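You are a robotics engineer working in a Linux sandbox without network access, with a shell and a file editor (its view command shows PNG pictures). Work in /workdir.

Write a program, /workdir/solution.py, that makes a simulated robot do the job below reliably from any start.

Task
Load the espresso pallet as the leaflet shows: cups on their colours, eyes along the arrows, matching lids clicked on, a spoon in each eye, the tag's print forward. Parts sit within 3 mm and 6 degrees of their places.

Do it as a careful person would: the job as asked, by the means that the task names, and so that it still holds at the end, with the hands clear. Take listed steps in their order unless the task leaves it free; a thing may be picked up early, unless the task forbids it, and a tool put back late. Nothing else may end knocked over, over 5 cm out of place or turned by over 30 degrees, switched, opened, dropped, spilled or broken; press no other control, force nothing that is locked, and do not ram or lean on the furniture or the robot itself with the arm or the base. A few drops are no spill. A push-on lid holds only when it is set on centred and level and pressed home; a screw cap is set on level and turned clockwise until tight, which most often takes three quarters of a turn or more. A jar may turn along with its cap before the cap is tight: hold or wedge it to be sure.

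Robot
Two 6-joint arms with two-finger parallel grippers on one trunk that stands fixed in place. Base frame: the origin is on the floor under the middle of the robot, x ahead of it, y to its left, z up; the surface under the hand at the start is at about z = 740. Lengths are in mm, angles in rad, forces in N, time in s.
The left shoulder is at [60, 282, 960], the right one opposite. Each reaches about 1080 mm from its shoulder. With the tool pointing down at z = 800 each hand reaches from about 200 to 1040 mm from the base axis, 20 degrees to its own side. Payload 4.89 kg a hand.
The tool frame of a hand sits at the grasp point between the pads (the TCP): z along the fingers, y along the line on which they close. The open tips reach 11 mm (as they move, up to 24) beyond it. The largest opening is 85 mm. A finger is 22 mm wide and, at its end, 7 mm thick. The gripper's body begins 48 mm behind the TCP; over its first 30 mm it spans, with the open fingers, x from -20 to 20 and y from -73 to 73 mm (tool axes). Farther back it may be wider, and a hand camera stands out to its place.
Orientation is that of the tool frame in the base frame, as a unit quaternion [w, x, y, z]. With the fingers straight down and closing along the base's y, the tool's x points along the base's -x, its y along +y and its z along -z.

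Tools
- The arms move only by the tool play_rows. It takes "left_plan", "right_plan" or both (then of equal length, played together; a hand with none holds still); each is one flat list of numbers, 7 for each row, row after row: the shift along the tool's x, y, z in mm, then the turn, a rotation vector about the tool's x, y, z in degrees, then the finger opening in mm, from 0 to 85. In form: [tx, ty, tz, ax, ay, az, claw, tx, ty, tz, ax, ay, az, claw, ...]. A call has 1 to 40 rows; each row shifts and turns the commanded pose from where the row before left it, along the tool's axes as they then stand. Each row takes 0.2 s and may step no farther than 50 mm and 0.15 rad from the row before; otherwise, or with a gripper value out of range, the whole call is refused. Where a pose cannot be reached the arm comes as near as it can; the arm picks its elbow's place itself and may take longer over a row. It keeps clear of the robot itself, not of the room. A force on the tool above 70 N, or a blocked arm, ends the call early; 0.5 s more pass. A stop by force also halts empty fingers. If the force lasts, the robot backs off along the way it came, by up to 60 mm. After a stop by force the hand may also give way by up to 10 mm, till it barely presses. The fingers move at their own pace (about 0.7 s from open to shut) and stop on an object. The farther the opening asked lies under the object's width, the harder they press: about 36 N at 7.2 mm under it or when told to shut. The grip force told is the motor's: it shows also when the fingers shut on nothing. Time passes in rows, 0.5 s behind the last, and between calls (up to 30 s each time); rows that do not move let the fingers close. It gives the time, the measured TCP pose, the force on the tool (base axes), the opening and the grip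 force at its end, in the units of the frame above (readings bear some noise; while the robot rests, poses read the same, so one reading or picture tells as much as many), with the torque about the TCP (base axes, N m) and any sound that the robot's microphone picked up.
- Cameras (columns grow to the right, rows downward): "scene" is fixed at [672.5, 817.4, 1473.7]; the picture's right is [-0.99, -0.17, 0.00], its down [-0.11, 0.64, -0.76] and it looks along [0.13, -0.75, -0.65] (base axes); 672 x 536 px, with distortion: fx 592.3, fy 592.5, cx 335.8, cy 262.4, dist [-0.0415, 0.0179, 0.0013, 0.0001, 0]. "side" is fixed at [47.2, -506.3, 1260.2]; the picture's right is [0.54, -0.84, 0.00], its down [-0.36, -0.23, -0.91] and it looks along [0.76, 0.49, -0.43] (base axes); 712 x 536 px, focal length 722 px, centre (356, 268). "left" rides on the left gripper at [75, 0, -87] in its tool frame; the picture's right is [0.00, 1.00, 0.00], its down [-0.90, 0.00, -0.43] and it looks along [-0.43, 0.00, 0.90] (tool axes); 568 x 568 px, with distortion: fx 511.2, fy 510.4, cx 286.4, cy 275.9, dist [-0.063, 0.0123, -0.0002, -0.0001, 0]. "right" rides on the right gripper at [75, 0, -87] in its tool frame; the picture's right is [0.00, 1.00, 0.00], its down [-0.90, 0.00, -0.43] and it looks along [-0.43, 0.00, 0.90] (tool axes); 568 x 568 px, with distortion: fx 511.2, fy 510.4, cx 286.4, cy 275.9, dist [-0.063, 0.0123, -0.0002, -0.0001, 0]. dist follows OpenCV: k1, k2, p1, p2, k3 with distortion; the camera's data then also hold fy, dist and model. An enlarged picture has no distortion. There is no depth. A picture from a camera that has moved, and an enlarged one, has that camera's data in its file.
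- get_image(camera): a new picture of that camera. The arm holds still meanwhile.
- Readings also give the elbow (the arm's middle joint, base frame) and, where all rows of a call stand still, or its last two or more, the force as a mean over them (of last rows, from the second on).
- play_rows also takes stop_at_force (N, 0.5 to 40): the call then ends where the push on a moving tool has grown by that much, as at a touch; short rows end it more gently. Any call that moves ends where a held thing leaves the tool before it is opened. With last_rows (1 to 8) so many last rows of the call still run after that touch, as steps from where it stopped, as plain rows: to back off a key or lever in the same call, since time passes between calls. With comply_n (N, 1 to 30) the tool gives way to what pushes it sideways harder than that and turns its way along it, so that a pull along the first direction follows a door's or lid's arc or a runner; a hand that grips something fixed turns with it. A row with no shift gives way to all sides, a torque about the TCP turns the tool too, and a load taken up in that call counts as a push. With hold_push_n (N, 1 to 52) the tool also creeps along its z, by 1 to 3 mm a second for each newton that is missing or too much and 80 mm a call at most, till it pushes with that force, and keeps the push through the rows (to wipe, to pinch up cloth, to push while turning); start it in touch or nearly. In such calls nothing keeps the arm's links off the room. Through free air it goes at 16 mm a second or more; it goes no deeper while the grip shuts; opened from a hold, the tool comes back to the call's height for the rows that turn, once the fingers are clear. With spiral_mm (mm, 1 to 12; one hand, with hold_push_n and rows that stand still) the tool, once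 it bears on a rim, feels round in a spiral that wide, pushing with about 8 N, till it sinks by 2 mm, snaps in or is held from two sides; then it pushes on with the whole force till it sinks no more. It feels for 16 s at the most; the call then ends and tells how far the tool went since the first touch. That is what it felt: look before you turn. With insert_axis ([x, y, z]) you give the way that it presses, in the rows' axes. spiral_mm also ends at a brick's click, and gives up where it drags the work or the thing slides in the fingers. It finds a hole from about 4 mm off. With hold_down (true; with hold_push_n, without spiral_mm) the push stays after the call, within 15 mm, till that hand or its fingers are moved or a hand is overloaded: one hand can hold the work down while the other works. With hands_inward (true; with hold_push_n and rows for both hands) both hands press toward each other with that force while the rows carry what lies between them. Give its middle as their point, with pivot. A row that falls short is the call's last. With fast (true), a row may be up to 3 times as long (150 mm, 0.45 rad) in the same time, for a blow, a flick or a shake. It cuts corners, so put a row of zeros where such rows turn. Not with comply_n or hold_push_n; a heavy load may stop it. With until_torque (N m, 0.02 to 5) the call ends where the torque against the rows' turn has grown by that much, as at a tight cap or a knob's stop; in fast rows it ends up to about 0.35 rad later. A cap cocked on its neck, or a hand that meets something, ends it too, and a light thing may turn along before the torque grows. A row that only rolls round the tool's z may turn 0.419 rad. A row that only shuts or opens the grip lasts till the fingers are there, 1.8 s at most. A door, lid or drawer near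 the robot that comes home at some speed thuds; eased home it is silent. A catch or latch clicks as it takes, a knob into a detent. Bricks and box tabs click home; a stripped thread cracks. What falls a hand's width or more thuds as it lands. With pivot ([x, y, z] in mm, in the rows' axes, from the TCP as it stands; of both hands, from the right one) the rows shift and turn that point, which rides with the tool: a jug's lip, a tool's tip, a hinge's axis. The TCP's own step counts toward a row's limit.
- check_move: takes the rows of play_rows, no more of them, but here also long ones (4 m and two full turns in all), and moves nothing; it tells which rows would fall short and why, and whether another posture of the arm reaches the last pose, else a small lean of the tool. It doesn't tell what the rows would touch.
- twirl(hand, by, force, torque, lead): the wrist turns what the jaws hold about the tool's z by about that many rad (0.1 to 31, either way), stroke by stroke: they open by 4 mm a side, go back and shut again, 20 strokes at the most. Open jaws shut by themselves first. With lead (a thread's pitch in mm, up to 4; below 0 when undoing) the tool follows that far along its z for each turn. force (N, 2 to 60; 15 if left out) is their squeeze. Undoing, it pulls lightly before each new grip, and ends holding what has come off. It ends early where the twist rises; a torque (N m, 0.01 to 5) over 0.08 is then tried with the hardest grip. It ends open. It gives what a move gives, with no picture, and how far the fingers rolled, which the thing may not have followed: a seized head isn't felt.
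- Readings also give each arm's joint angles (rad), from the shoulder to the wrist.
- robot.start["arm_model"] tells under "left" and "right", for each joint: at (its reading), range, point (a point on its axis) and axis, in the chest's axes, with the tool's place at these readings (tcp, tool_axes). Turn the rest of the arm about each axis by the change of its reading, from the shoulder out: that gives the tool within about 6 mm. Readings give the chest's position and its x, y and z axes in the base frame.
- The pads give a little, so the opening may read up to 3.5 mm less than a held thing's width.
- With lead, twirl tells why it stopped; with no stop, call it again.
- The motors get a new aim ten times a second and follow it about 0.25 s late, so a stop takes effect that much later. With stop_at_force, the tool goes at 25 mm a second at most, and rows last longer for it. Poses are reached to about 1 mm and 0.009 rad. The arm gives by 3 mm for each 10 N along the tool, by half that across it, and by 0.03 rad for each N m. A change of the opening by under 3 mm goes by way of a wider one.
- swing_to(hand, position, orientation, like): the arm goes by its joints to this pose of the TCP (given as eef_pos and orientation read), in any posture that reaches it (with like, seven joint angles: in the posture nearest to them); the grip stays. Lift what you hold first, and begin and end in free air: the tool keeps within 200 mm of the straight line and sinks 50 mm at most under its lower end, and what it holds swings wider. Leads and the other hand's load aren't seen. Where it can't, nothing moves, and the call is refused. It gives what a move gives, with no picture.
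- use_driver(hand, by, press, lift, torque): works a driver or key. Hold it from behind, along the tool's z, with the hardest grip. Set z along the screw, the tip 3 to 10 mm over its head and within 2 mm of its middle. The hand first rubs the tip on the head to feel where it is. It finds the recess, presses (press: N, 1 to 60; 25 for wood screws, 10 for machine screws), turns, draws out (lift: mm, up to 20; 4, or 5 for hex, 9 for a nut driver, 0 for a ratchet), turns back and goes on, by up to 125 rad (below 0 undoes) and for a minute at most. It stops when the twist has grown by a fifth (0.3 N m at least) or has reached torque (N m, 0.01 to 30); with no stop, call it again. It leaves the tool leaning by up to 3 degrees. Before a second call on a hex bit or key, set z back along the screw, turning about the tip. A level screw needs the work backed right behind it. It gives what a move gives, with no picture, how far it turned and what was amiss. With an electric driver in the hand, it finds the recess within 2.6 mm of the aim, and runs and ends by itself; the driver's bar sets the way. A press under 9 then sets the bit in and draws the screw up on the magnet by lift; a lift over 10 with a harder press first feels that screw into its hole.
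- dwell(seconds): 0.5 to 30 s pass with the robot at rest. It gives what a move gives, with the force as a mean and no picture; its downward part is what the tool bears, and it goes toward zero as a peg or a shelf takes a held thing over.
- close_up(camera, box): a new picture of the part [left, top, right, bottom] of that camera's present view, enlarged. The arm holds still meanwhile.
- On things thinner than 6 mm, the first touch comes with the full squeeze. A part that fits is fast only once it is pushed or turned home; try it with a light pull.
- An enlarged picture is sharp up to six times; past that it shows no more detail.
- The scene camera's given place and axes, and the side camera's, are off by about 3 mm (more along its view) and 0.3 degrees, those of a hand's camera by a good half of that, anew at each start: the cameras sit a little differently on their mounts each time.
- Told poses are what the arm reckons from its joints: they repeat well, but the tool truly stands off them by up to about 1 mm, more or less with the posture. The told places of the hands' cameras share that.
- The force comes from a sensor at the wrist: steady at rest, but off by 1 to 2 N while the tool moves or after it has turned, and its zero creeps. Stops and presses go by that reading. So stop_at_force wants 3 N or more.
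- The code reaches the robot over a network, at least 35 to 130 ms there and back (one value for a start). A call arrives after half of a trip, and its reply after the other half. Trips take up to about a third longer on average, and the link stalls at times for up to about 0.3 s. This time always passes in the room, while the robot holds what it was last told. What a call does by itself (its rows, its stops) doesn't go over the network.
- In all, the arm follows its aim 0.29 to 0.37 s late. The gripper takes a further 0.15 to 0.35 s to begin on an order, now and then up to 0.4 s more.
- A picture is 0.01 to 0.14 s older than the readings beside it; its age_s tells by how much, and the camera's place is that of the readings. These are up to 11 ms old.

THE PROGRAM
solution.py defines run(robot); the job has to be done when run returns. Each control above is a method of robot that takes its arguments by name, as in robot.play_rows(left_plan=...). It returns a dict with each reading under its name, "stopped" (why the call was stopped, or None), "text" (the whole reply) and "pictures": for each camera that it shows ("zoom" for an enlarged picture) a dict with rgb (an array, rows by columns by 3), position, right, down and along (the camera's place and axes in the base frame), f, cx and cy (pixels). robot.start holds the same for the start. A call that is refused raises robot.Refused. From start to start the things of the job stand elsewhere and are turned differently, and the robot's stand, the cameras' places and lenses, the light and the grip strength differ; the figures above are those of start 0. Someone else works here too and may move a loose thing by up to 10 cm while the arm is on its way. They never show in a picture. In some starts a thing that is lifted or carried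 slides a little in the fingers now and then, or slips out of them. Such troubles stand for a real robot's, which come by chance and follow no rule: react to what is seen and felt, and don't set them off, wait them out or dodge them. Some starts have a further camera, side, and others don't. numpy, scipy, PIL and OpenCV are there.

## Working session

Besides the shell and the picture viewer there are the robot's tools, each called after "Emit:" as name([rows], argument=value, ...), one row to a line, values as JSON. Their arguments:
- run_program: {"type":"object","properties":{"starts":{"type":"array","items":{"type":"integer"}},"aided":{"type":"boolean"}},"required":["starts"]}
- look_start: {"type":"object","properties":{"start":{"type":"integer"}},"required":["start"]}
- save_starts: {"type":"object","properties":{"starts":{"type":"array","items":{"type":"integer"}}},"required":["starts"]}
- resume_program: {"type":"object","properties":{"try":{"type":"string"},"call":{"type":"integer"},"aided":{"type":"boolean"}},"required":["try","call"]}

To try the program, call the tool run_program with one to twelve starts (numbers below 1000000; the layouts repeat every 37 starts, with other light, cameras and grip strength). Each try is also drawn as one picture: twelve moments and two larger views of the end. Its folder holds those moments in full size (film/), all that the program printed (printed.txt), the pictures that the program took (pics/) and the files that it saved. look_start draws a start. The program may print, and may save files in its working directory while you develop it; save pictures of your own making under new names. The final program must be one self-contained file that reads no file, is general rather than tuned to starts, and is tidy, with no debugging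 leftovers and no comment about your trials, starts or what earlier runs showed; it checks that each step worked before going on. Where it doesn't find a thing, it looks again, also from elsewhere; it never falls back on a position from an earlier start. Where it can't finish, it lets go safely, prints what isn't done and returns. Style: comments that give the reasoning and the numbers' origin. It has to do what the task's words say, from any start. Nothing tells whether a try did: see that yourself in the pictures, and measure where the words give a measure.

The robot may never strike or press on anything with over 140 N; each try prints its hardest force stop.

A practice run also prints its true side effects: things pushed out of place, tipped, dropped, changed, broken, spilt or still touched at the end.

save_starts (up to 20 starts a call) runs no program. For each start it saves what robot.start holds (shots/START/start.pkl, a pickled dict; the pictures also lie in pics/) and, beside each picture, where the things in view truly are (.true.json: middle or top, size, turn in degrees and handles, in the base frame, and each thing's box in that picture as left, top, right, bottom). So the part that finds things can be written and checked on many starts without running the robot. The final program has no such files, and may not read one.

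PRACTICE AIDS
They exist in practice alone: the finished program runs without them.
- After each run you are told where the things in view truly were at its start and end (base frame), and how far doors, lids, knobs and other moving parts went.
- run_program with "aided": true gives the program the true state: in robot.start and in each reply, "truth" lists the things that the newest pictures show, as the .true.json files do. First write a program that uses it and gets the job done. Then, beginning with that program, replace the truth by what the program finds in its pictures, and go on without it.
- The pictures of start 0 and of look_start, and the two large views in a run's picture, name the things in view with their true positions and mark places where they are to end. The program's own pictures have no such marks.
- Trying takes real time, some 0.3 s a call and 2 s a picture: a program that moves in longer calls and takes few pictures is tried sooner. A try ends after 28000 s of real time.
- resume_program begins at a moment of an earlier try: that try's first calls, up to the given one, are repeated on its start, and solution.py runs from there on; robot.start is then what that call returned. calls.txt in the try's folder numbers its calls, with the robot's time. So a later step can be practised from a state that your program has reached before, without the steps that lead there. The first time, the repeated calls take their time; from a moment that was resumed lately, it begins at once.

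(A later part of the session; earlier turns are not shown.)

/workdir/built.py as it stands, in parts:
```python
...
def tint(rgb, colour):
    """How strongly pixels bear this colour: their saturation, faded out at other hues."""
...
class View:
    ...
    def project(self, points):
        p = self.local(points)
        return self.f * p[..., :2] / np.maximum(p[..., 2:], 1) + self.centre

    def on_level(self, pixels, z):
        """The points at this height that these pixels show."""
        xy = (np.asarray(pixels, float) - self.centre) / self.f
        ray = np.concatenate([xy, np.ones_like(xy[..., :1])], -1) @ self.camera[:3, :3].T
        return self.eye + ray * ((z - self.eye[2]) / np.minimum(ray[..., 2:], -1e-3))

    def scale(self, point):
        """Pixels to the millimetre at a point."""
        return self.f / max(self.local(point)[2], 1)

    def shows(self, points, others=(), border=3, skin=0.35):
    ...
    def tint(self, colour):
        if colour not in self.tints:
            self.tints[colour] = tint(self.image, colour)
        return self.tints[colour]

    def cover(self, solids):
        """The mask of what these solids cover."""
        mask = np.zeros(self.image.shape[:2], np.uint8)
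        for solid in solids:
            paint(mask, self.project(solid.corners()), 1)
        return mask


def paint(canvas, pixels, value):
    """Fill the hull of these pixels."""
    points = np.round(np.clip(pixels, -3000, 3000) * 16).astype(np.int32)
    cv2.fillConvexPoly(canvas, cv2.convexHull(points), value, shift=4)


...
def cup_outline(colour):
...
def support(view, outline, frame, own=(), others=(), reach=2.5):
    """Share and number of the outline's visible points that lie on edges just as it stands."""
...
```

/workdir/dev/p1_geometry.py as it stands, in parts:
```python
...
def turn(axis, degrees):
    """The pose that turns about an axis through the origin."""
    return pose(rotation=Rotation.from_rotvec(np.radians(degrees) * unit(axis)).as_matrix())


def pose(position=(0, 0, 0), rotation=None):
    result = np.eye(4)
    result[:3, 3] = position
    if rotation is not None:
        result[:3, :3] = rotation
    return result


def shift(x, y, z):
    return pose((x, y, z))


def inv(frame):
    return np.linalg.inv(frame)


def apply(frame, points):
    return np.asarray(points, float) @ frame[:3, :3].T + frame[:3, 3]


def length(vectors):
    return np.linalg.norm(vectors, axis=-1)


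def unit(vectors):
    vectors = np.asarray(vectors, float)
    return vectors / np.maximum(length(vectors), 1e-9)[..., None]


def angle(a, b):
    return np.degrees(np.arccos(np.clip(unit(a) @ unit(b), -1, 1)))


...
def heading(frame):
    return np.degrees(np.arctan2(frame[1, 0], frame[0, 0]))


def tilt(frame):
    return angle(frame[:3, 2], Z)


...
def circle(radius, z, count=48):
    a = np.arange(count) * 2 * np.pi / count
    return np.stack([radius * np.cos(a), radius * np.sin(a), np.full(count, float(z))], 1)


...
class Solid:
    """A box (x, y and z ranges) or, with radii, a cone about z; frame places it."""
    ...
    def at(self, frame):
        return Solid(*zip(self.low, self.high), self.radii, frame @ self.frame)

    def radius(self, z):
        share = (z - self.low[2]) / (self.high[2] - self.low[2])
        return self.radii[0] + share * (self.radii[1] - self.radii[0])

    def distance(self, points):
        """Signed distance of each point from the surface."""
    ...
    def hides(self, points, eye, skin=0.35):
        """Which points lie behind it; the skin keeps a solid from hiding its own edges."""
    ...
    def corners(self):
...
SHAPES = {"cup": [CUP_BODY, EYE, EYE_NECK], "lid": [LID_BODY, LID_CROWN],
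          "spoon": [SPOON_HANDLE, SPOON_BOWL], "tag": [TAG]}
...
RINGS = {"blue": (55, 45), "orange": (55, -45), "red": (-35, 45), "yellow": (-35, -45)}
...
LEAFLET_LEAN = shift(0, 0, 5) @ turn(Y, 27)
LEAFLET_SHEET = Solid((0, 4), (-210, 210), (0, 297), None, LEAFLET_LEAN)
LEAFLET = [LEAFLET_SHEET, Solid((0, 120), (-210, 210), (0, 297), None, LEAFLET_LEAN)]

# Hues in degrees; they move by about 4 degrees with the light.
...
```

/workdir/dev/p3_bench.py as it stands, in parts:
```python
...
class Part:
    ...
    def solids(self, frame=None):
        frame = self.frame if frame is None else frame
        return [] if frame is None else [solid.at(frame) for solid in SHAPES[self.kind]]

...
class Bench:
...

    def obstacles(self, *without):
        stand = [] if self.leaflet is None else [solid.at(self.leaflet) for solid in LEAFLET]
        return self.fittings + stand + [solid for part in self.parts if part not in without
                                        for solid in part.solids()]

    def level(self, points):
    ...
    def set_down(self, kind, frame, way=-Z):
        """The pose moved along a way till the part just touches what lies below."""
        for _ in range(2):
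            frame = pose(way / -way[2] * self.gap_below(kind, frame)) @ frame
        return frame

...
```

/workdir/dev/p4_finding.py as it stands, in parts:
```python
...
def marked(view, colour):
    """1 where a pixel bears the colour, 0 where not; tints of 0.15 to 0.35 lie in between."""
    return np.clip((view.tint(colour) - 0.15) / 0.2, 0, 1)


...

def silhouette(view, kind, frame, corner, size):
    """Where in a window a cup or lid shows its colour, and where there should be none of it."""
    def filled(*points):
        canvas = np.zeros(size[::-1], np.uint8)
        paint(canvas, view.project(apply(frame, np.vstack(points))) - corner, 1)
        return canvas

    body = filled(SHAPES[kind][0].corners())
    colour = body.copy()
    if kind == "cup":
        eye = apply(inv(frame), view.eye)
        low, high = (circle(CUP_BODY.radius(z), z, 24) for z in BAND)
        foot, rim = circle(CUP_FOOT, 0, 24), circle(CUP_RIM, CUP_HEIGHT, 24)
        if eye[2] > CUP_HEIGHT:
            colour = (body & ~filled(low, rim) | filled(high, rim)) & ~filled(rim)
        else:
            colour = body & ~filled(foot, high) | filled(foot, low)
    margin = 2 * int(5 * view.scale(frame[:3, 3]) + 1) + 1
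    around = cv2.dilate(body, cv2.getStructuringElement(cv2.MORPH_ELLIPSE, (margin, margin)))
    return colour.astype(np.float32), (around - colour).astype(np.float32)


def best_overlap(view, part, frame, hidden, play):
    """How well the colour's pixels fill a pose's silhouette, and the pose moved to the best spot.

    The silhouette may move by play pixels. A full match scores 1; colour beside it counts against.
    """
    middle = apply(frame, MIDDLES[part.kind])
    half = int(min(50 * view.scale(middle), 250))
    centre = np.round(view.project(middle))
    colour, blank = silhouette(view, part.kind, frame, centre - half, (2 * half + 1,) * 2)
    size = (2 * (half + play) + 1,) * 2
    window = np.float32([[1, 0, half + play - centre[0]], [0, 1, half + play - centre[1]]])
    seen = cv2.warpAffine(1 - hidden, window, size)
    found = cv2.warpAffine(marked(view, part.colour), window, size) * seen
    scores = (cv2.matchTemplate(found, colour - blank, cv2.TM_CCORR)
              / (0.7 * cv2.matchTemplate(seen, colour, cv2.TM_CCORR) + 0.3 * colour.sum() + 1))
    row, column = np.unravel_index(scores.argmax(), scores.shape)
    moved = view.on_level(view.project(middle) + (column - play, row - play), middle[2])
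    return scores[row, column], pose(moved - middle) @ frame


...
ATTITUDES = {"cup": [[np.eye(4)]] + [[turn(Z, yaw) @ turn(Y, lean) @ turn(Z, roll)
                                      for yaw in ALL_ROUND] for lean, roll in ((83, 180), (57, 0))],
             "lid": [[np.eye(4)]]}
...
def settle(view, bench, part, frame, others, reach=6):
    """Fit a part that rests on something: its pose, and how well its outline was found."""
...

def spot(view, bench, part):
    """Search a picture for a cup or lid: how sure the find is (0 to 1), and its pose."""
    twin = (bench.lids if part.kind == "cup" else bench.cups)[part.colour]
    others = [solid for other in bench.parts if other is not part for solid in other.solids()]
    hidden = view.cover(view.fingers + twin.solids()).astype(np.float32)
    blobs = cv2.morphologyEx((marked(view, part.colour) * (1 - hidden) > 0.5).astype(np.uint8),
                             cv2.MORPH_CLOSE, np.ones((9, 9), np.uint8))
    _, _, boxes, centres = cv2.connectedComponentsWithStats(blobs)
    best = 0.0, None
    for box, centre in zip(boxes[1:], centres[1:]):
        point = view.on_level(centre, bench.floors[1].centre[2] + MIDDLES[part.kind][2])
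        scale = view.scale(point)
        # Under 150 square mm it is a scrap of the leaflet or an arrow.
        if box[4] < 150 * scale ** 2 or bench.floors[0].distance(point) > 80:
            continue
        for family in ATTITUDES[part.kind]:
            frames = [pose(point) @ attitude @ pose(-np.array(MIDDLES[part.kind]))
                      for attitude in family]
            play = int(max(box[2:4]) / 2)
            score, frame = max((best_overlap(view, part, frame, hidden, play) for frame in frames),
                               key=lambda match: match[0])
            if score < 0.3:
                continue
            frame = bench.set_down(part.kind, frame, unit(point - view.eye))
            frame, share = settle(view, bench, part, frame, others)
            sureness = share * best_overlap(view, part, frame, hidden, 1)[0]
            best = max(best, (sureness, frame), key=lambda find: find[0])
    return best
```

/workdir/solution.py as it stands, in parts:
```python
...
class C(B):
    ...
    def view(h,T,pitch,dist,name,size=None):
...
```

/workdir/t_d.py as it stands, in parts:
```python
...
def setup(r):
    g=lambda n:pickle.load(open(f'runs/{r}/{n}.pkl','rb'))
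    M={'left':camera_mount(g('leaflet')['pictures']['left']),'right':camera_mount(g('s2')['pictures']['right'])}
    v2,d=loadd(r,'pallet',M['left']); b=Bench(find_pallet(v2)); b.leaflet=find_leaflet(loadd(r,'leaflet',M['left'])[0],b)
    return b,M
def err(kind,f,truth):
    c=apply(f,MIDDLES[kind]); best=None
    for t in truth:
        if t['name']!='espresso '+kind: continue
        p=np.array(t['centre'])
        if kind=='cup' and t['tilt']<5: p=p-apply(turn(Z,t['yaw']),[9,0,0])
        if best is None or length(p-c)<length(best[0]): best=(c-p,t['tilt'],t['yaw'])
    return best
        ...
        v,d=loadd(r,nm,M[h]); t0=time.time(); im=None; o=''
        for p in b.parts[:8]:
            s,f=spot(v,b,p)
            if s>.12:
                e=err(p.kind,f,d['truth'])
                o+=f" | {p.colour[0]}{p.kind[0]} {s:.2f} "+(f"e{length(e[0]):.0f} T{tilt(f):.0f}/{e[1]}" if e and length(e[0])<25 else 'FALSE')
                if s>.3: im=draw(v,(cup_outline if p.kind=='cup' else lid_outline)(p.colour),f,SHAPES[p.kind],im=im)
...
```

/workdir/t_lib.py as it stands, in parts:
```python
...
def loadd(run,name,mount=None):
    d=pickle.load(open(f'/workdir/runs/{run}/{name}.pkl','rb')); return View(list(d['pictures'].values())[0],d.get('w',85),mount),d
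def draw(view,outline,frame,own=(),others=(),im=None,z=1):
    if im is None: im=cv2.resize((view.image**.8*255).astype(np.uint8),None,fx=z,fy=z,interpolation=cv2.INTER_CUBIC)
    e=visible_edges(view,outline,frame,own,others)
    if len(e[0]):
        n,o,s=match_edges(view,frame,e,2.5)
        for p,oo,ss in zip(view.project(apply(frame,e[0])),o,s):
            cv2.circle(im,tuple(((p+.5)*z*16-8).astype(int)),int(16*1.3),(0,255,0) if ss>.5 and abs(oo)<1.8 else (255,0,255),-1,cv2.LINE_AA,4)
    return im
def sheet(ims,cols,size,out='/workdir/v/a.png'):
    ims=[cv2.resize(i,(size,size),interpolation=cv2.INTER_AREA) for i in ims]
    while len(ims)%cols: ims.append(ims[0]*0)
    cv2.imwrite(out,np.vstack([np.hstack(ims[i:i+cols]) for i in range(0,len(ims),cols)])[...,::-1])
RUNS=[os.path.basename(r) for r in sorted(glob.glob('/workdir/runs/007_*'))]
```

View /workdir/v/a.png

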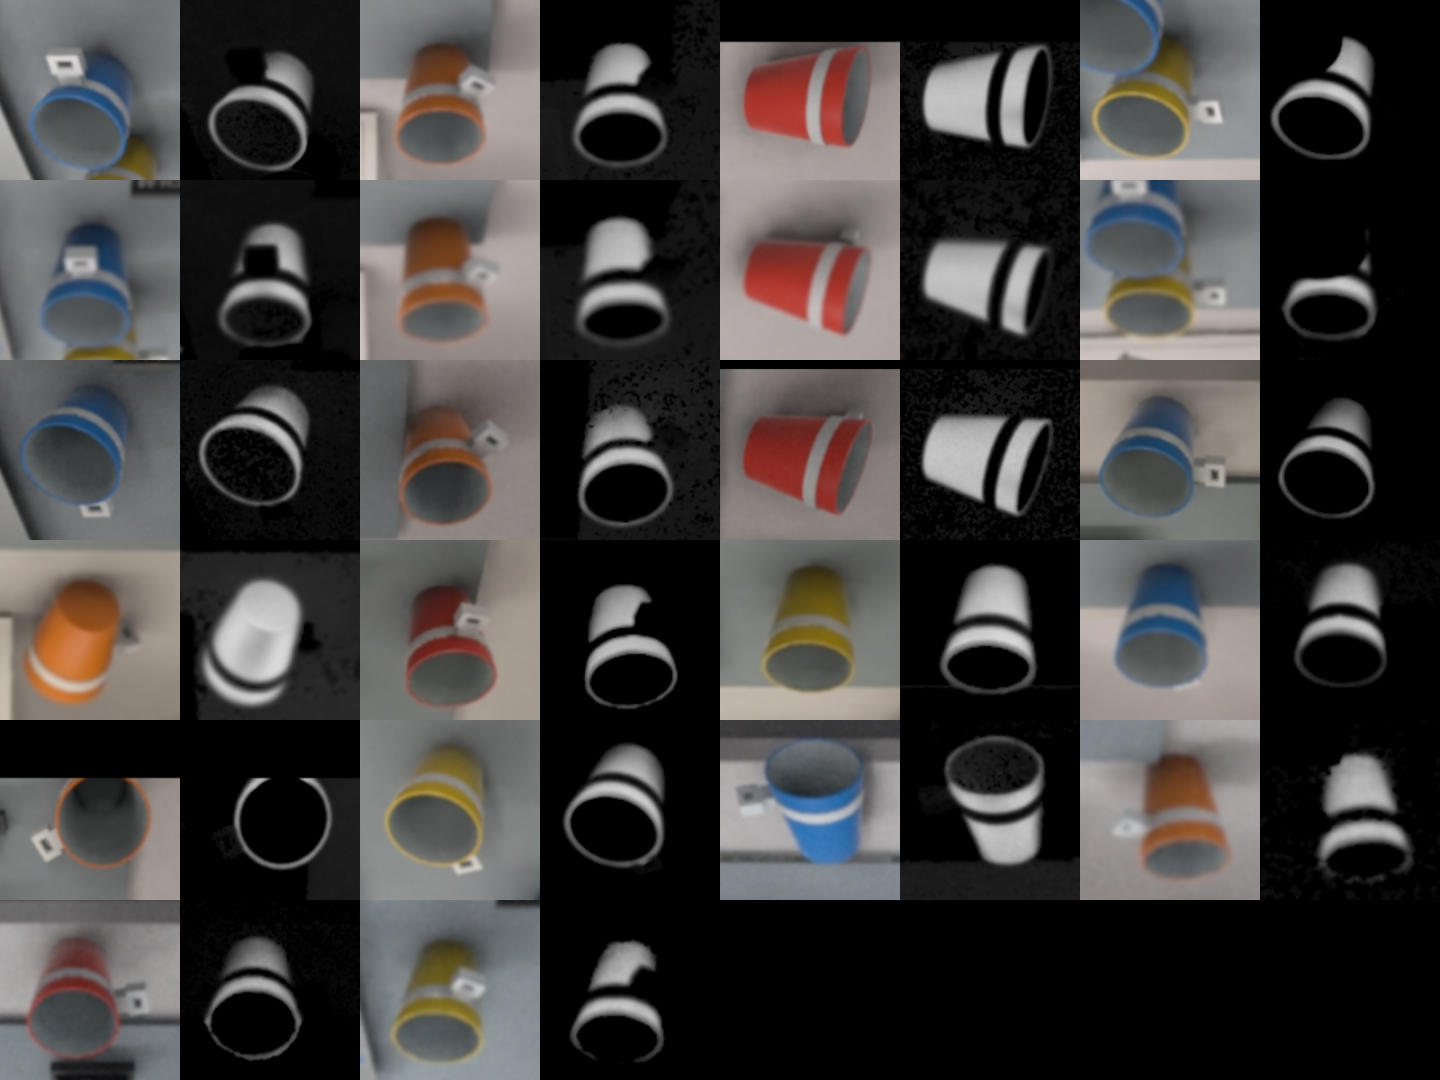

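```bash
cd /workdir; python - <<'EOF'
s=open('dev/p4_finding.py').read()
s=s.replace('''    """1 where a pixel bears the colour, 0 where not; tints of 0.15 to 0.35 lie in between."""
    return np.clip((view.tint(colour) - 0.15) / 0.2, 0, 1)''','''    """1 where a pixel bears the colour, 0 where not. Warm light tints the table up to 0.2."""
    return np.clip((view.tint(colour) - 0.22) / 0.2, 0, 1)''')
a=s.index("def silhouette("); b=s.index("def best_overlap(")
s=s[:a]+'''def grown(mask, pixels):
    size = 2 * int(round(pixels)) + 1
    return cv2.dilate(mask, cv2.getStructuringElement(cv2.MORPH_ELLIPSE, (size, size)))


def silhouette(view, kind, frame, corner, size):
    """Where in a window a cup or lid shows its colour, and where there should be none of it."""
    def filled(*points):
        canvas = np.zeros(size, np.uint8)
        paint(canvas, view.project(apply(frame, np.vstack(points))) - corner, 1)
        return canvas

    body = colour = either = filled(SHAPES[kind][0].corners())
    if kind == "cup":
        low, high = (circle(CUP_BODY.radius(z), z, 24) for z in BAND)
        foot, rim = circle(CUP_FOOT, 0, 24), circle(CUP_RIM, CUP_HEIGHT, 24)
        if apply(inv(frame), view.eye)[2] > CUP_HEIGHT:
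            # The inside is grey, but the thin rim shows colour all round.
            wall = body & ~filled(low, rim) | filled(high, rim)
            colour, either = (wall & ~filled(circle(CUP_RIM - inset, CUP_HEIGHT, 24))
                              for inset in (0.8, CUP_WALL))
        else:
            colour = either = body & ~filled(foot, high) | filled(foot, low)
    # Blur spreads colour by a pixel or two.
    around = grown(body, 2 + 6 * view.scale(frame[:3, 3])) & ~grown(either, 2)
    return colour.astype(np.float32), around.astype(np.float32)


'''+s[b:]
s=s.replace("cv2.matchTemplate(found, colour - blank, cv2.TM_CCORR)","cv2.matchTemplate(found, colour - 2 * blank, cv2.TM_CCORR)")
a=s.index("def spot(")
s=s[:a]+'''def sureness(view, part, frame, share, others):
    """From 0 to 1: how well both the outline and the colour bear out a pose."""
    hidden = view.cover(view.fingers + [solid for solid in others if length(
        solid.centre - view.eye) < length(apply(frame, MIDDLES[part.kind]) - view.eye)])
    return share * max(best_overlap(view, part, frame, hidden.astype(np.float32), 1)[0], 0)


def explain(view, bench, part, point, play):
    """The pose near a point that best explains the colour there, and how sure it is."""
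    others = bench.loose_solids(part)
    hidden = view.cover(view.fingers).astype(np.float32)
    best = 0.0, None
    for family in ATTITUDES[part.kind]:
        frames = [pose(point) @ attitude @ pose(-np.array(MIDDLES[part.kind]))
                  for attitude in family]
        score, frame = max((best_overlap(view, part, frame, hidden, play) for frame in frames),
                           key=lambda match: match[0])
        if score > 0.35:
            frame = bench.set_down(part.kind, frame, unit(point - view.eye))
            frame, share = settle(view, bench, part, frame, others)
            best = max(best, (sureness(view, part, frame, share, others), frame),
                       key=lambda find: find[0])
    return best


def spot(view, bench, colour):
    """Search a picture for this colour's cup and lid: a list of (sureness, part, pose)."""
    seen = marked(view, colour) * (1 - view.cover(view.fingers)) > 0.5
    # Closing joins a cup's two halves across its white band.
    blobs = cv2.morphologyEx(seen.astype(np.uint8), cv2.MORPH_CLOSE, np.ones((13, 13), np.uint8))
    _, _, boxes, centres = cv2.connectedComponentsWithStats(blobs)
    finds = []
    for box, centre in zip(boxes[1:], centres[1:]):
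        point = view.on_level(centre, bench.floors[1].centre[2] + 20)
        # Under 300 square mm it is an arrow or a scrap of the leaflet.
        if box[4] < 300 * view.scale(point) ** 2 or bench.floors[0].distance(point) > 80:
            continue
        rivals = [(part, *explain(view, bench, part, point, int(max(box[2:4]) / 2)))
                  for part in (bench.cups[colour], bench.lids[colour])]
        part, sure, frame = max(rivals, key=lambda rival: rival[1])
        if sure > 0:
            finds.append((sure, part, frame))
    return finds
'''
open('dev/p4_finding.py','w').write(s)
s=open('dev/p3_bench.py').read()
s=s.replace('''    def obstacles(self, *without):
        stand = [] if self.leaflet is None else [solid.at(self.leaflet) for solid in LEAFLET]
        return self.fittings + stand + [solid for part in self.parts if part not in without
                                        for solid in part.solids()]
''','''    def loose_solids(self, *without):
        return [solid for part in self.parts if part not in without for solid in part.solids()]

    def obstacles(self, *without):
        stand = [] if self.leaflet is None else [solid.at(self.leaflet) for solid in LEAFLET]
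        return self.fittings + stand + self.loose_solids(*without)
''')
open('dev/p3_bench.py','w').write(s)
s=open('t_d.py').read()
s=s.replace('''        for p in b.parts[:8]:
            s,f=spot(v,b,p)
            if s>.12:''','''        for s,p,f in [x for c in RINGS for x in spot(v,b,c)]:
            if s>.25:''')
s=s.replace('''else 'FALSE')''','''else f'FALSE@{(f[:3,3]-b.pallet[:3,3]).round()}T{tilt(f):.0f}')''')
open('t_d.py','w').write(s)
EOF
export OMP_NUM_THREADS=1 OPENBLAS_NUM_THREADS=1; python t_d.py
```

```text
007_start12
  s0  | bc 0.59 e7 T0/0 | oc 0.94 e5 T84/83 | ol 0.27 FALSE@[402. 440. -25.]T10 | ol 0.31 FALSE@[ 676. -170.  -21.]T14 | rc 0.74 e4 T0/0 | yl 0.89 e4 T10/11 | yc 0.55 e4 T0/0 3.5s
  s1  | bc 0.63 e4 T0/0 | oc 0.96 e5 T82/83 | rc 0.68 e1 T0/0 2.4s
  s2  | bl 0.88 e1 T0/0 | ol 0.96 e0 T13/12 | rl 0.96 e1 T0/0 | yl 0.87 e1 T11/11 1.8s
  s3  | ol 0.89 e2 T13/12 | rl 0.90 e3 T0/0 0.6s
007_start16
  s0  | bc 0.47 e2 T0/0 | oc 0.57 e1 T0/0 | ol 0.29 FALSE@[386. 434. -17.]T22 | rc 0.75 e9 T58/58 | yl 0.35 FALSE@[ 617. -162.  -28.]T0 2.7s
  s1  | bc 0.55 e2 T0/0 | oc 0.58 e1 T0/0 | oc 0.26 FALSE@[266.  95.  -8.]T63 | rc 0.80 e10 T57/58 | yc 0.44 e2 T0/0 2.7s
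  s2  | bl 0.96 e1 T0/0 | ol 0.92 e1 T0/0 | rl 0.93 e1 T10/10 | yl 0.90 e1 T0/0 1.5s
  s3  | bl 0.91 e1 T0/0 | ol 0.88 e2 T0/0 | rl 0.67 e4 T10/10 0.9s
007_start20
  s0  | bc 0.79 e10 T83/83 | oc 0.76 e1 T0/0 | ol 0.31 FALSE@[ 562. -162.  -20.]T15 | rc 0.61 e3 T0/0 | yc 0.78 e2 T0/0 3.1s
  s1  | oc 0.60 e0 T0/0 | rc 0.84 e2 T0/0 | yc 0.65 e1 T0/0 2.1s
  s2  | bl 0.87 e1 T0/0 | ol 0.88 e1 T10/10 | ol 0.27 FALSE@[566.  69. -24.]T8 | rl 0.94 e1 T11/12 | yl 0.97 e2 T0/0 | yl 0.33 FALSE@[578.  -0. -28.]T0 2.1s
  s3  | bl 0.86 e2 T0/0 | rl 0.71 e1 T10/12 | yl 0.93 e2 T0/0 1.1s
007_start3
  s0  | bc 0.67 e2 T0/0 | oc 0.73 e2 T0/0 | ol 0.28 FALSE@[398. 441. -28.]T0 | rc 0.74 e8 T58/57 | yc 0.54 e1 T0/0 | yl 0.33 FALSE@[632. -85. -25.]T6 3.3s
  s1  | bc 0.64 e1 T0/0 | oc 0.65 e1 T0/0 | rc 0.81 e9 T56/57 2.7s
  s2  | bl 0.97 e1 T13/13 | ol 0.90 e1 T10/9 | rl 0.94 e3 T0/0 | yl 0.83 e1 T11/12 | yl 0.39 FALSE@[637. 136. -25.]T5 1.9s
  s3  | bl 0.93 e1 T13/13 | rl 0.91 e2 T0/0 0.7s
007_start36
  s0  | bc 0.73 e7 T84/84 | oc 0.62 e2 T0/0 | ol 0.30 FALSE@[391. 437. -24.]T6 | rc 0.59 e1 T0/0 | yc 0.45 e1 T0/0 2.7s
  s1  | oc 0.69 e1 T0/0 | yc 0.35 e1 T0/0 1.8s
  s2  | bl 0.97 e3 T11/9 | ol 0.95 e4 T0/0 | rl 0.95 e2 T7/8 | yl 0.91 e4 T0/0 | yl 0.29 FALSE@[604.  58. -25.]T5 2.0s
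  s3  | bl 0.95 e4 T10/9 | ol 0.90 e4 T0/0 | rl 0.57 e7 T20/8 | yl 0.90 e3 T0/0 1.3s
007_start43
  s0  | bc 0.69 e0 T0/0 | oc 0.74 e1 T0/0 | ol 0.30 FALSE@[391. 434. -21.]T16 | rc 0.61 e1 T0/0 | yc 0.56 e2 T0/0 2.6s
  s1  | bc 0.65 e1 T0/0 | oc 0.68 e1 T0/0 1.4s
  s2  | bl 0.89 e1 T0/0 | ol 0.93 e1 T0/0 | rl 0.87 e1 T0/0 | yl 0.91 e1 T0/0 | yl 0.34 FALSE@[619. -78. -28.]T0 2.4s
  s3  | bl 0.88 e1 T0/0 | ol 0.81 e1 T0/0 | rl 0.86 e1 T0/0 | yl 0.37 FALSE@[527. -41. -28.]T0 1.4s
007_start51
  s0  | bc 0.43 e2 T0/0 | oc 0.90 e9 T82/83 | ol 0.26 FALSE@[406. 439. -25.]T11 | rc 0.64 e1 T0/0 | yl 0.76 e2 T10/10 | yc 0.81 e3 T0/0 | yl 0.25 FALSE@[ 661. -251.  -23.]T10 3.3s
  s1  | oc 0.94 e10 T83/83 | rc 0.40 e1 T0/0 | yc 0.74 e2 T0/0 2.0s
  s2  | bl 0.87 e2 T0/0 | ol 0.94 e3 T0/0 | rl 0.92 e1 T12/11 | yl 0.90 e3 T10/10 | yl 0.34 FALSE@[677.   4. -26.]T5 2.1s
  s3  | ol 0.88 e2 T0/0 | rl 0.94 e2 T12/11 0.9s
007_start7
  s0  | bc 0.61 e1 T0/0 | oc 0.67 e1 T0/0 | yc 0.57 e1 T0/0 2.6s
  s1  | bc 0.57 e1 T0/0 | yc 0.62 e0 T0/0 1.5s
  s2  | bl 0.94 e2 T0/0 | ol 0.85 e1 T10/11 | rl 0.83 e2 T6/8 | yl 0.95 e2 T0/0 | yl 0.32 FALSE@[631. -67. -28.]T0 2.3s
  s3  | bl 0.87 e2 T0/0 | yl 0.90 e2 T0/0 | yl 0.37 FALSE@[552. -32. -28.]T0 1.3s
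007_start9
  s0  | bc 0.80 e8 T82/83 | oc 0.84 e3 T0/0 | ol 0.30 FALSE@[402. 439. -23.]T16 | rc 0.91 e7 T83/83 | yc 0.86 e5 T0/0 | yl 0.36 FALSE@[ 654. -205.  -23.]T9 3.2s
  s1  | oc 0.77 e2 T0/0 | rc 0.93 e8 T81/83 | yc 0.81 e3 T0/0 2.4s
  s2  | bl 0.88 e1 T0/0 | ol 0.93 e1 T0/0 | rl 0.91 e2 T12/11 | yl 0.98 e6 T4/0 | yl 0.36 FALSE@[658.  26. -25.]T6 1.9s
  s3  | rl 0.89 e1 T12/11 | yl 0.98 e3 T4/0 0.9s
```

```bash
cd /workdir; python - <<'EOF'
s=open('dev/p4_finding.py').read()
s=s.replace('''        if box[4] < 300 * view.scale(point) ** 2 or bench.floors[0].distance(point) > 80:
            continue''','''        if (box[4] < 300 * view.scale(point) ** 2 or bench.floors[0].distance(point) > 80
                or not view.shows(point, bench.stand()[:1], border=-np.inf, fingers=False)[0]):
            continue''')
s=s.replace("or not view.shows(point, bench.stand()[:1], border=-np.inf, fingers=False)[0]):","or any(solid.hides(point[None], view.eye)[0] for solid in bench.stand())):")
s+='''

def turn_to_eye(view, frame, others, yaws=range(0, 360, 3)):
    """Turn a cup about its axis till its eye lies on the picture's edges; tell if it was seen.

    Missing edges count against a turn, so an eye that shows nowhere is taken to be hidden.
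    """
    own, reach = SHAPES["cup"], max(1.6 * view.scale(frame[:3, 3]), 2.5)
    evidence = []
    for yaw in yaws:
        share, count = support(view, eye_outline, frame @ turn(Z, yaw), own, others, reach)
        evidence.append((share - 0.42) * count)
    frame = frame @ turn(Z, yaws[int(np.argmax(evidence))])
    found, share, count = fit(view, eye_outline, frame, [0.2, 0.2, 0.4, 0, 0, 4], 1.5,
                              own=own, others=others, axes=frame)
    return frame @ turn(Z, heading(inv(frame) @ found)), share > 0.5 and count >= 12, max(evidence), share, count
'''
open('dev/p4_finding.py','w').write(s)
s=open('dev/p3_bench.py').read()
s=s.replace('''    def obstacles(self, *without):
        stand = [] if self.leaflet is None else [solid.at(self.leaflet) for solid in LEAFLET]
        return self.fittings + stand + self.loose_solids(*without)
''','''    def stand(self):
        return [] if self.leaflet is None else [LEAFLET.at(self.leaflet)]

    def obstacles(self, *without):
        return self.fittings + self.stand() + self.loose_solids(*without)
''')
open('dev/p3_bench.py','w').write(s)
s=open('dev/p1_geometry.py').read()
s=s.replace('''LEAFLET_SHEET = Solid((0, 4), (-210, 210), (0, 297), None, LEAFLET_LEAN)
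LEAFLET = [LEAFLET_SHEET, Solid((0, 120), (-210, 210), (0, 297), None, LEAFLET_LEAN)]
''','''LEAFLET = Solid((0, 120), (-212, 212), (-5, 300), None, LEAFLET_LEAN)
''')
open('dev/p1_geometry.py','w').write(s)
EOF
cat > t_f.py <<'EOF'
from t_d import *
ims=[];G=[]
from t_a import groups
for r in RUNS:
    b,M=setup(r); o=''
    for i in range(4):
        if not os.path.exists(f'runs/{r}/cup{i}.pkl'): continue
        v,d=loadd(r,f'cup{i}',M['left'])
        F=[x for c in RINGS for x in spot(v,b,c)]
        if not F: o+=' | none'; continue
        s,p,f=max(F,key=lambda x:x[0]); f,seen,ev,sh,n=turn_to_eye(v,f,[])
        e=err('cup',f,d['truth'])
        o+=f" | {p.colour[0]}{p.kind[0]} {s:.2f} e{e[0]} T{tilt(f):.0f}/{e[1]} yaw{(heading(f)-e[2]+180)%360-180:.1f} ev{ev:.0f} {sh:.2f} {n}"
        im=draw(v,cup_outline(p.colour),f,SHAPES['cup']); ims.append(draw(v,eye_outline,f,SHAPES['cup'],im=im))
    print(r[9:],o)
print(v.size,v.f)
sheet(ims[:24],6,270)
EOF
export OMP_NUM_THREADS=1 OPENBLAS_NUM_THREADS=1; python t_f.py
```

```text
12  | none | oc 0.76 e[-4.9  4.9  3.1] T81/83 yaw2.6 ev11 0.64 24 | none | none
16  | none | none | rc 0.66 e[ 1.6 -4.7  8.7] T57/58 yaw0.2 ev7 0.86 12 | none
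20  | bc 0.85 e[-0.1 -8.1  5.4] T82/83 yaw0.7 ev31 0.93 61 | none | rc 0.56 e[ 0.4 -0.1  1.4] T0/0 yaw0.4 ev36 0.81 77 | none
3  | none | none | rc 0.68 e[ 2.3 -4.7  6.8] T56/57 yaw0.1 ev15 0.93 27 | none
36  | bc 0.78 e[ 0.8  7.1 -2.1] T82/84 yaw0.7 ev41 0.86 79 | none | none | none
43  | none | none | none | none
51  | none | oc 0.71 e[-2.4 -7.7  4.7] T85/83 yaw0.5 ev19 0.81 50 | none | none
7  | none | none | none | none
9  | bc 0.80 e[-0.4 -7.2  4.6] T82/83 yaw0.4 ev33 0.89 61 | none | rc 0.77 e[-7.8  1.9  4. ] T82/83 yaw-174.0 ev17 0.50 50 | none
[568 568] 1123.6
```

View /workdir/v/a.png

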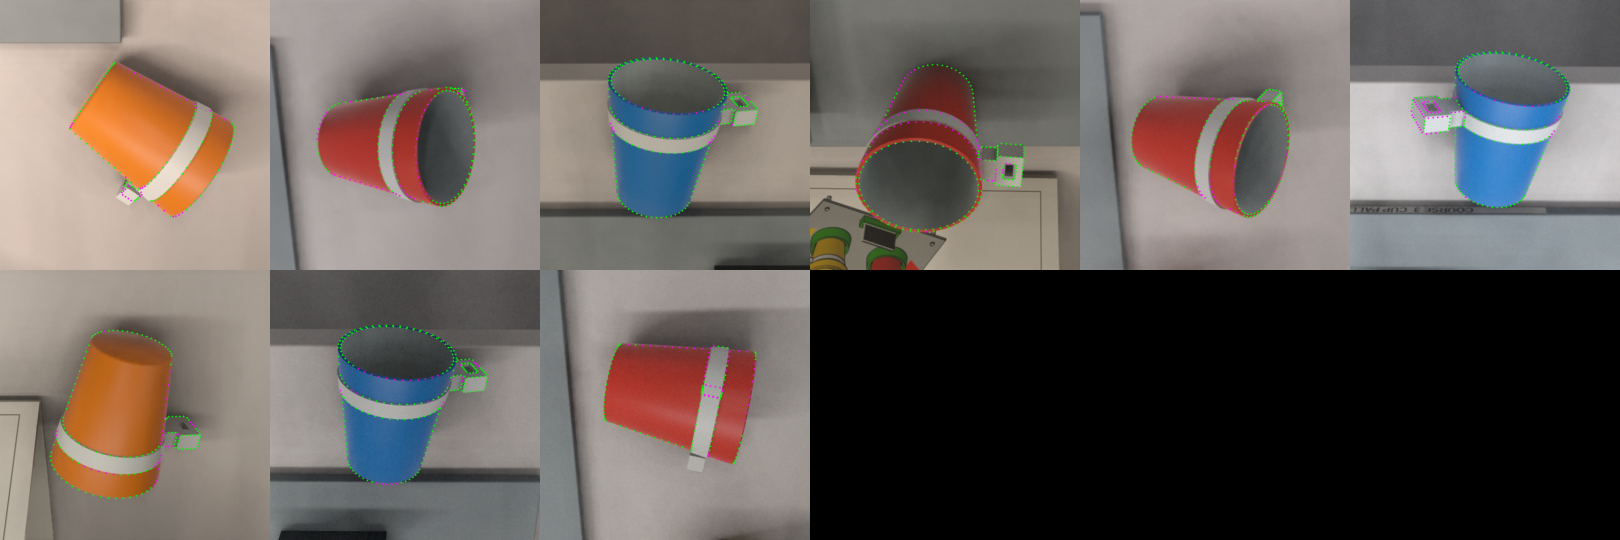

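```bash
cd /workdir; python - <<'EOF'
s=open('dev/p4_finding.py').read()
a=s.index("def spot("); b=s.index("def turn_to_eye")
s=s[:a]+'''def spot(view, bench, colour):
    """Search a picture for this colour's cup and lid: a list of (sureness, part, pose)."""
    seen = (marked(view, colour) * (1 - view.cover(view.fingers)) > 0.5).astype(np.uint8)
    level = bench.pallet[2, 3]
    # Growing the patches joins a cup's two halves across its 8 mm band.
    count, labels = cv2.connectedComponents(
        grown(seen, min(5 * view.scale(view.on_level(view.centre, level)), 25)))
    finds = []
    for label in range(1, count):
        pixels = np.argwhere((labels == label) & (seen > 0))[:, ::-1]
        point = view.on_level(pixels.mean(0), level)
        scale = view.scale(point)
        # Under 200 square mm it is too small; the leaflet shows parts too.
        if (len(pixels) < 200 * scale ** 2 or bench.floors[0].distance(point) > 80
                or any(solid.hides(point[None], view.eye)[0] for solid in bench.stand())):
            continue
        play = int(max(np.ptp(pixels, axis=0).max() / 2, 30 * scale))
        rivals = [(part, *explain(view, bench, part, point, play))
                  for part in (bench.cups[colour], bench.lids[colour])]
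        part, sure, frame = max(rivals, key=lambda rival: rival[1])
        if sure > 0:
            finds.append((sure, part, frame))
    return finds


'''+s[b:]
s=s.replace("share > 0.5 and count >= 12","share > 0.6 and count >= 12")
open('dev/p4_finding.py','w').write(s)
EOF
export OMP_NUM_THREADS=1 OPENBLAS_NUM_THREADS=1; python t_f.py
```

```text
12  | none | oc 0.76 e[-5.   4.9  3.1] T81/83 yaw2.7 ev11 0.62 24 | none | rc 0.13 e[1.9 0.9 0. ] T0/0 yaw55.7 ev1 0.38 8
16  | yc 0.16 e[-0.5 -0.4  0.6] T0/0 yaw0.1 ev21 0.97 33 | none | rc 0.66 e[ 1.6 -4.7  8.7] T57/58 yaw0.2 ev7 0.86 12 | none
20  | bc 0.85 e[-0.1 -8.1  5.4] T82/83 yaw0.7 ev31 0.93 61 | none | rc 0.56 e[ 0.4 -0.1  1.4] T0/0 yaw0.4 ev36 0.81 77 | none
3  | none | oc 0.50 e[-0.7  0.7  2.3] T0/0 yaw0.2 ev37 0.89 80 | rc 0.69 e[ 2.3 -4.7  6.8] T56/57 yaw0.1 ev15 0.89 28 | yc 0.39 e[-0.9 -0.   2.1] T0/0 yaw0.2 ev36 0.88 75
36  | bc 0.78 e[ 0.8  7.1 -2.1] T82/84 yaw0.7 ev41 0.86 79 | oc 0.52 e[-0.8 -0.3  1.9] T0/0 yaw0.0 ev43 0.82 83 | rc 0.43 e[-1.5  0.2  1.8] T0/0 yaw0.1 ev39 0.87 76 | none
43  | none | none | none | none
51  | none | oc 0.71 e[-2.4 -7.7  4.6] T85/83 yaw0.5 ev19 0.81 50 | none | none
7  | none | none | none | none
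9  | bc 0.80 e[-0.4 -7.2  4.7] T82/83 yaw0.4 ev33 0.89 61 | none | rc 0.75 e[-7.8  1.9  4. ] T82/83 yaw-174.0 ev17 0.50 50 | none
[568 568] 1123.6
```

View /workdir/v/a.png

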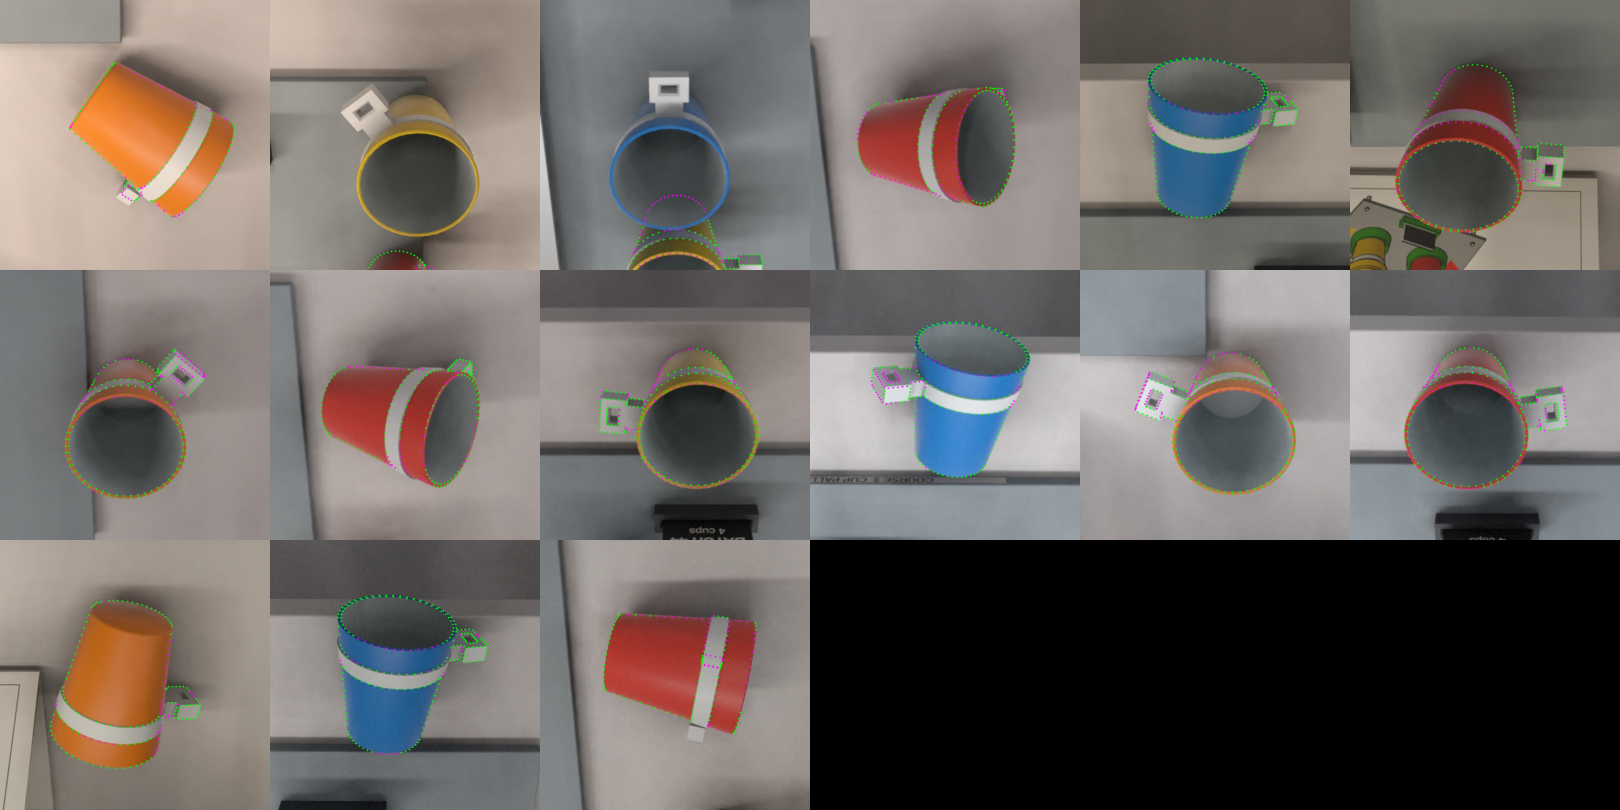

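```bash
cd /workdir; python - <<'EOF'
s=open('dev/p4_finding.py').read()
a=s.index('    body = colour = either'); b=s.index("def best_overlap(")
s=s[:a]+'''    body = either = filled(SHAPES[kind][0].corners())
    weights = body
    if kind == "cup":
        low, high = (circle(CUP_BODY.radius(z), z, 24) for z in BAND)
        foot, rim = circle(CUP_FOOT, 0, 24), circle(CUP_RIM, CUP_HEIGHT, 24)
        eye = apply(inv(frame), view.eye) - CUP_HEIGHT * Z
        if eye[2] > 0:
            # The inside is grey. Seen from within 40 degrees of the axis the glossy wall pales
            # as well, and little but the thin rim keeps its colour.
            inside = filled(circle(CUP_RIM - CUP_WALL, CUP_HEIGHT, 24))
            either = (body & ~filled(low, rim) | filled(high, rim)) & ~inside
            weights = np.maximum(either * np.clip((angle(eye, Z) - 22) / 18, 0, 1),
                                 filled(rim) & ~inside)
        else:
            weights = either = body & ~filled(foot, high) | filled(foot, low)
    # Blur spreads colour by a pixel or two.
    blank = grown(body, 2 + 6 * view.scale(frame[:3, 3])) & ~grown(either, 2)
    return weights.astype(np.float32), blank.astype(np.float32)


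'''+s[b:]
s=s.replace('''    scores = (cv2.matchTemplate(found, colour - 2 * blank, cv2.TM_CCORR)
              / (0.7''','''    scores = ((cv2.matchTemplate(grown(found, 1), colour, cv2.TM_CCORR)
               - 2 * cv2.matchTemplate(found, blank, cv2.TM_CCORR))
              / (0.7''')
s=s.replace('''        # Under 200 square mm it is too small; the leaflet shows parts too.
        if (len(pixels) < 200 * scale ** 2 or''','''        extent = np.ptp(pixels, axis=0).max()
        # An arrow, 26 mm long, is too small for a part; and the leaflet only shows parts.
        if (extent < 32 * scale or''')
s=s.replace("play = int(max(np.ptp(pixels, axis=0).max() / 2, 30 * scale))","play = int(max(extent / 2, 30 * scale))")
open('dev/p4_finding.py','w').write(s)
EOF
export OMP_NUM_THREADS=1 OPENBLAS_NUM_THREADS=1; python t_f.py; python t_d.py | grep -v '  s[23]'
```

```text
12  | none | oc 0.76 e[-5.   4.9  3.1] T81/83 yaw2.7 ev11 0.62 24 | none | none
16  | yc 0.17 e[-0.5 -0.4  0.6] T0/0 yaw0.1 ev21 0.97 33 | none | rc 0.67 e[ 1.6 -4.7  8.7] T57/58 yaw0.2 ev7 0.86 12 | none
20  | bc 0.87 e[-0.1 -8.1  5.4] T82/83 yaw0.7 ev31 0.93 61 | none | rc 0.57 e[ 0.4 -0.1  1.4] T0/0 yaw0.4 ev36 0.81 77 | none
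3  | none | oc 0.57 e[-0.7  0.7  2.3] T0/0 yaw0.2 ev37 0.89 80 | rc 0.70 e[ 2.3 -4.7  6.8] T56/57 yaw0.1 ev15 0.89 28 | none
36  | bc 0.79 e[ 0.8  7.1 -2.1] T82/84 yaw0.7 ev41 0.86 79 | oc 0.62 e[-0.8 -0.3  1.9] T0/0 yaw0.0 ev43 0.82 83 | none | none
43  | none | none | none | none
51  | none | oc 0.71 e[-2.4 -7.7  4.6] T85/83 yaw0.5 ev19 0.81 50 | none | none
7  | none | none | none | none
9  | bc 0.82 e[-0.4 -7.2  4.6] T82/83 yaw0.4 ev33 0.89 61 | none | rc 0.76 e[-7.8  1.9  4. ] T82/83 yaw-174.0 ev17 0.50 50 | none
[568 568] 1123.6
007_start12
  s0  | bc 0.66 e7 T0/0 | oc 0.95 e5 T84/83 | ol 0.29 FALSE@[399. 439. -24.]T9 | rc 0.79 e4 T0/0 | yl 0.91 e4 T10/11 | yc 0.61 e4 T0/0 2.4s
  s1  | bc 0.70 e4 T0/0 | oc 0.96 e5 T82/83 | rc 0.74 e1 T0/0 1.8s
007_start16
  s0  | bc 0.52 e2 T0/0 | oc 0.62 e1 T0/0 | ol 0.31 FALSE@[388. 434. -18.]T21 | rc 0.77 e9 T58/58 | yl 0.35 FALSE@[111. 158. -20.]T0 1.8s
  s1  | bc 0.59 e2 T0/0 | oc 0.63 e1 T0/0 | rc 0.82 e10 T57/58 | rc 0.82 e10 T57/58 | yc 0.49 e2 T0/0 2.1s
007_start20
  s0  | bc 0.83 e10 T83/83 | oc 0.81 e1 T0/0 | ol 0.25 FALSE@[394. 439. -28.]T0 | rc 0.65 e3 T0/0 | yc 0.82 e2 T0/0 1.9s
  s1  | oc 0.65 e0 T0/0 | rc 0.90 e2 T0/0 | yc 0.73 e1 T0/0 1.3s
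007_start3
  s0  | bc 0.71 e2 T0/0 | oc 0.77 e2 T0/0 | ol 0.29 FALSE@[398. 441. -28.]T0 | rc 0.76 e8 T56/57 | yc 0.59 e1 T0/0 2.0s
  s1  | bc 0.69 e1 T0/0 | oc 0.67 e1 T0/0 | ol 0.25 FALSE@[389. 439. -26.]T5 | rc 0.82 e9 T56/57 | rc 0.82 e9 T56/57 1.9s
007_start36
  s0  | bc 0.75 e7 T84/84 | oc 0.67 e2 T0/0 | ol 0.32 FALSE@[391. 437. -24.]T7 | rc 0.65 e1 T0/0 | yc 0.49 e1 T0/0 1.8s
  s1  | oc 0.75 e1 T0/0 | yc 0.40 e1 T0/0 0.9s
007_start43
  s0  | bc 0.75 e0 T0/0 | oc 0.80 e1 T0/0 | ol 0.30 FALSE@[392. 435. -21.]T15 | rc 0.68 e1 T0/0 | yc 0.61 e2 T0/0 2.0s
  s1  | bc 0.71 e1 T0/0 | oc 0.74 e1 T0/0 1.3s
007_start51
  s0  | bc 0.50 e2 T0/0 | oc 0.91 e9 T82/83 | ol 0.47 FALSE@[253. 249. -20.]T18 | rc 0.69 e1 T0/0 | yl 0.78 e2 T9/10 | yc 0.86 e3 T0/0 2.3s
  s1  | oc 0.95 e10 T83/83 | rc 0.52 e1 T0/0 | yc 0.79 e2 T0/0 1.3s
007_start7
  s0  | bc 0.68 e1 T0/0 | oc 0.71 e1 T0/0 | ol 0.29 FALSE@[384. 433. -18.]T20 | rc 0.57 e9 T12/14 | yc 0.61 e1 T0/0 2.0s
  s1  | bc 0.61 e1 T0/0 | yc 0.69 e0 T0/0 1.3s
007_start9
  s0  | bc 0.83 e8 T82/83 | oc 0.91 e3 T0/0 | ol 0.32 FALSE@[402. 439. -23.]T15 | rc 0.94 e7 T83/83 | yc 0.90 e5 T0/0 2.2s
  s1  | oc 0.84 e2 T0/0 | ol 0.26 FALSE@[399. 440. -25.]T5 | rc 0.94 e8 T81/83 | yc 0.86 e3 T0/0 1.4s
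```

```bash
cd /workdir; cat > t_e.py <<'EOF'
from t_d import *
ims=[]
for r in ['007_start43','007_start7','007_start12']:
    b,M=setup(r)
    for i in range(4):
        v,d=loadd(r,f'cup{i}',M['left'])
        col=max(RINGS,key=lambda k:(v.tint(k)[100:460,100:460]>.3).sum())
        hsv=cv2.cvtColor(v.image,cv2.COLOR_RGB2HSV)
        ims.append((v.image**.8*255).astype(np.uint8)); ims.append(cv2.cvtColor((v.tint(col)*255).astype(np.uint8),cv2.COLOR_GRAY2RGB))
        p=b.cups[col]; pt=v.on_level(v.centre,768); 
        print(r,col,best_overlap(v,p,pose(pt)@shift(0,0,-31),np.zeros((568,568),np.float32),150)[0],v.scale(pt))
sheet(ims,8,190)
EOF
export OMP_NUM_THREADS=1 OPENBLAS_NUM_THREADS=1; python t_e.py
```

```text
007_start43 blue 0.5377438 4.239873193759781
007_start43 orange -0.09841572 4.11008281148906
007_start43 red 0.5020023 4.245535852380082
007_start43 yellow 0.69051445 4.2437655022133525
007_start7 blue -0.03405656 4.11236560856693
007_start7 orange -0.06341399 4.116527732534843
007_start7 red -0.042483192 4.157969410245667
007_start7 yellow -0.050609414 4.128796733063966
007_start12 blue -0.04209479 4.163652720604908
007_start12 orange -1.5684116 4.719987679411288
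007_start12 red -0.17758948 4.167584471832555
007_start12 yellow -0.10792405 4.158828115965519
```

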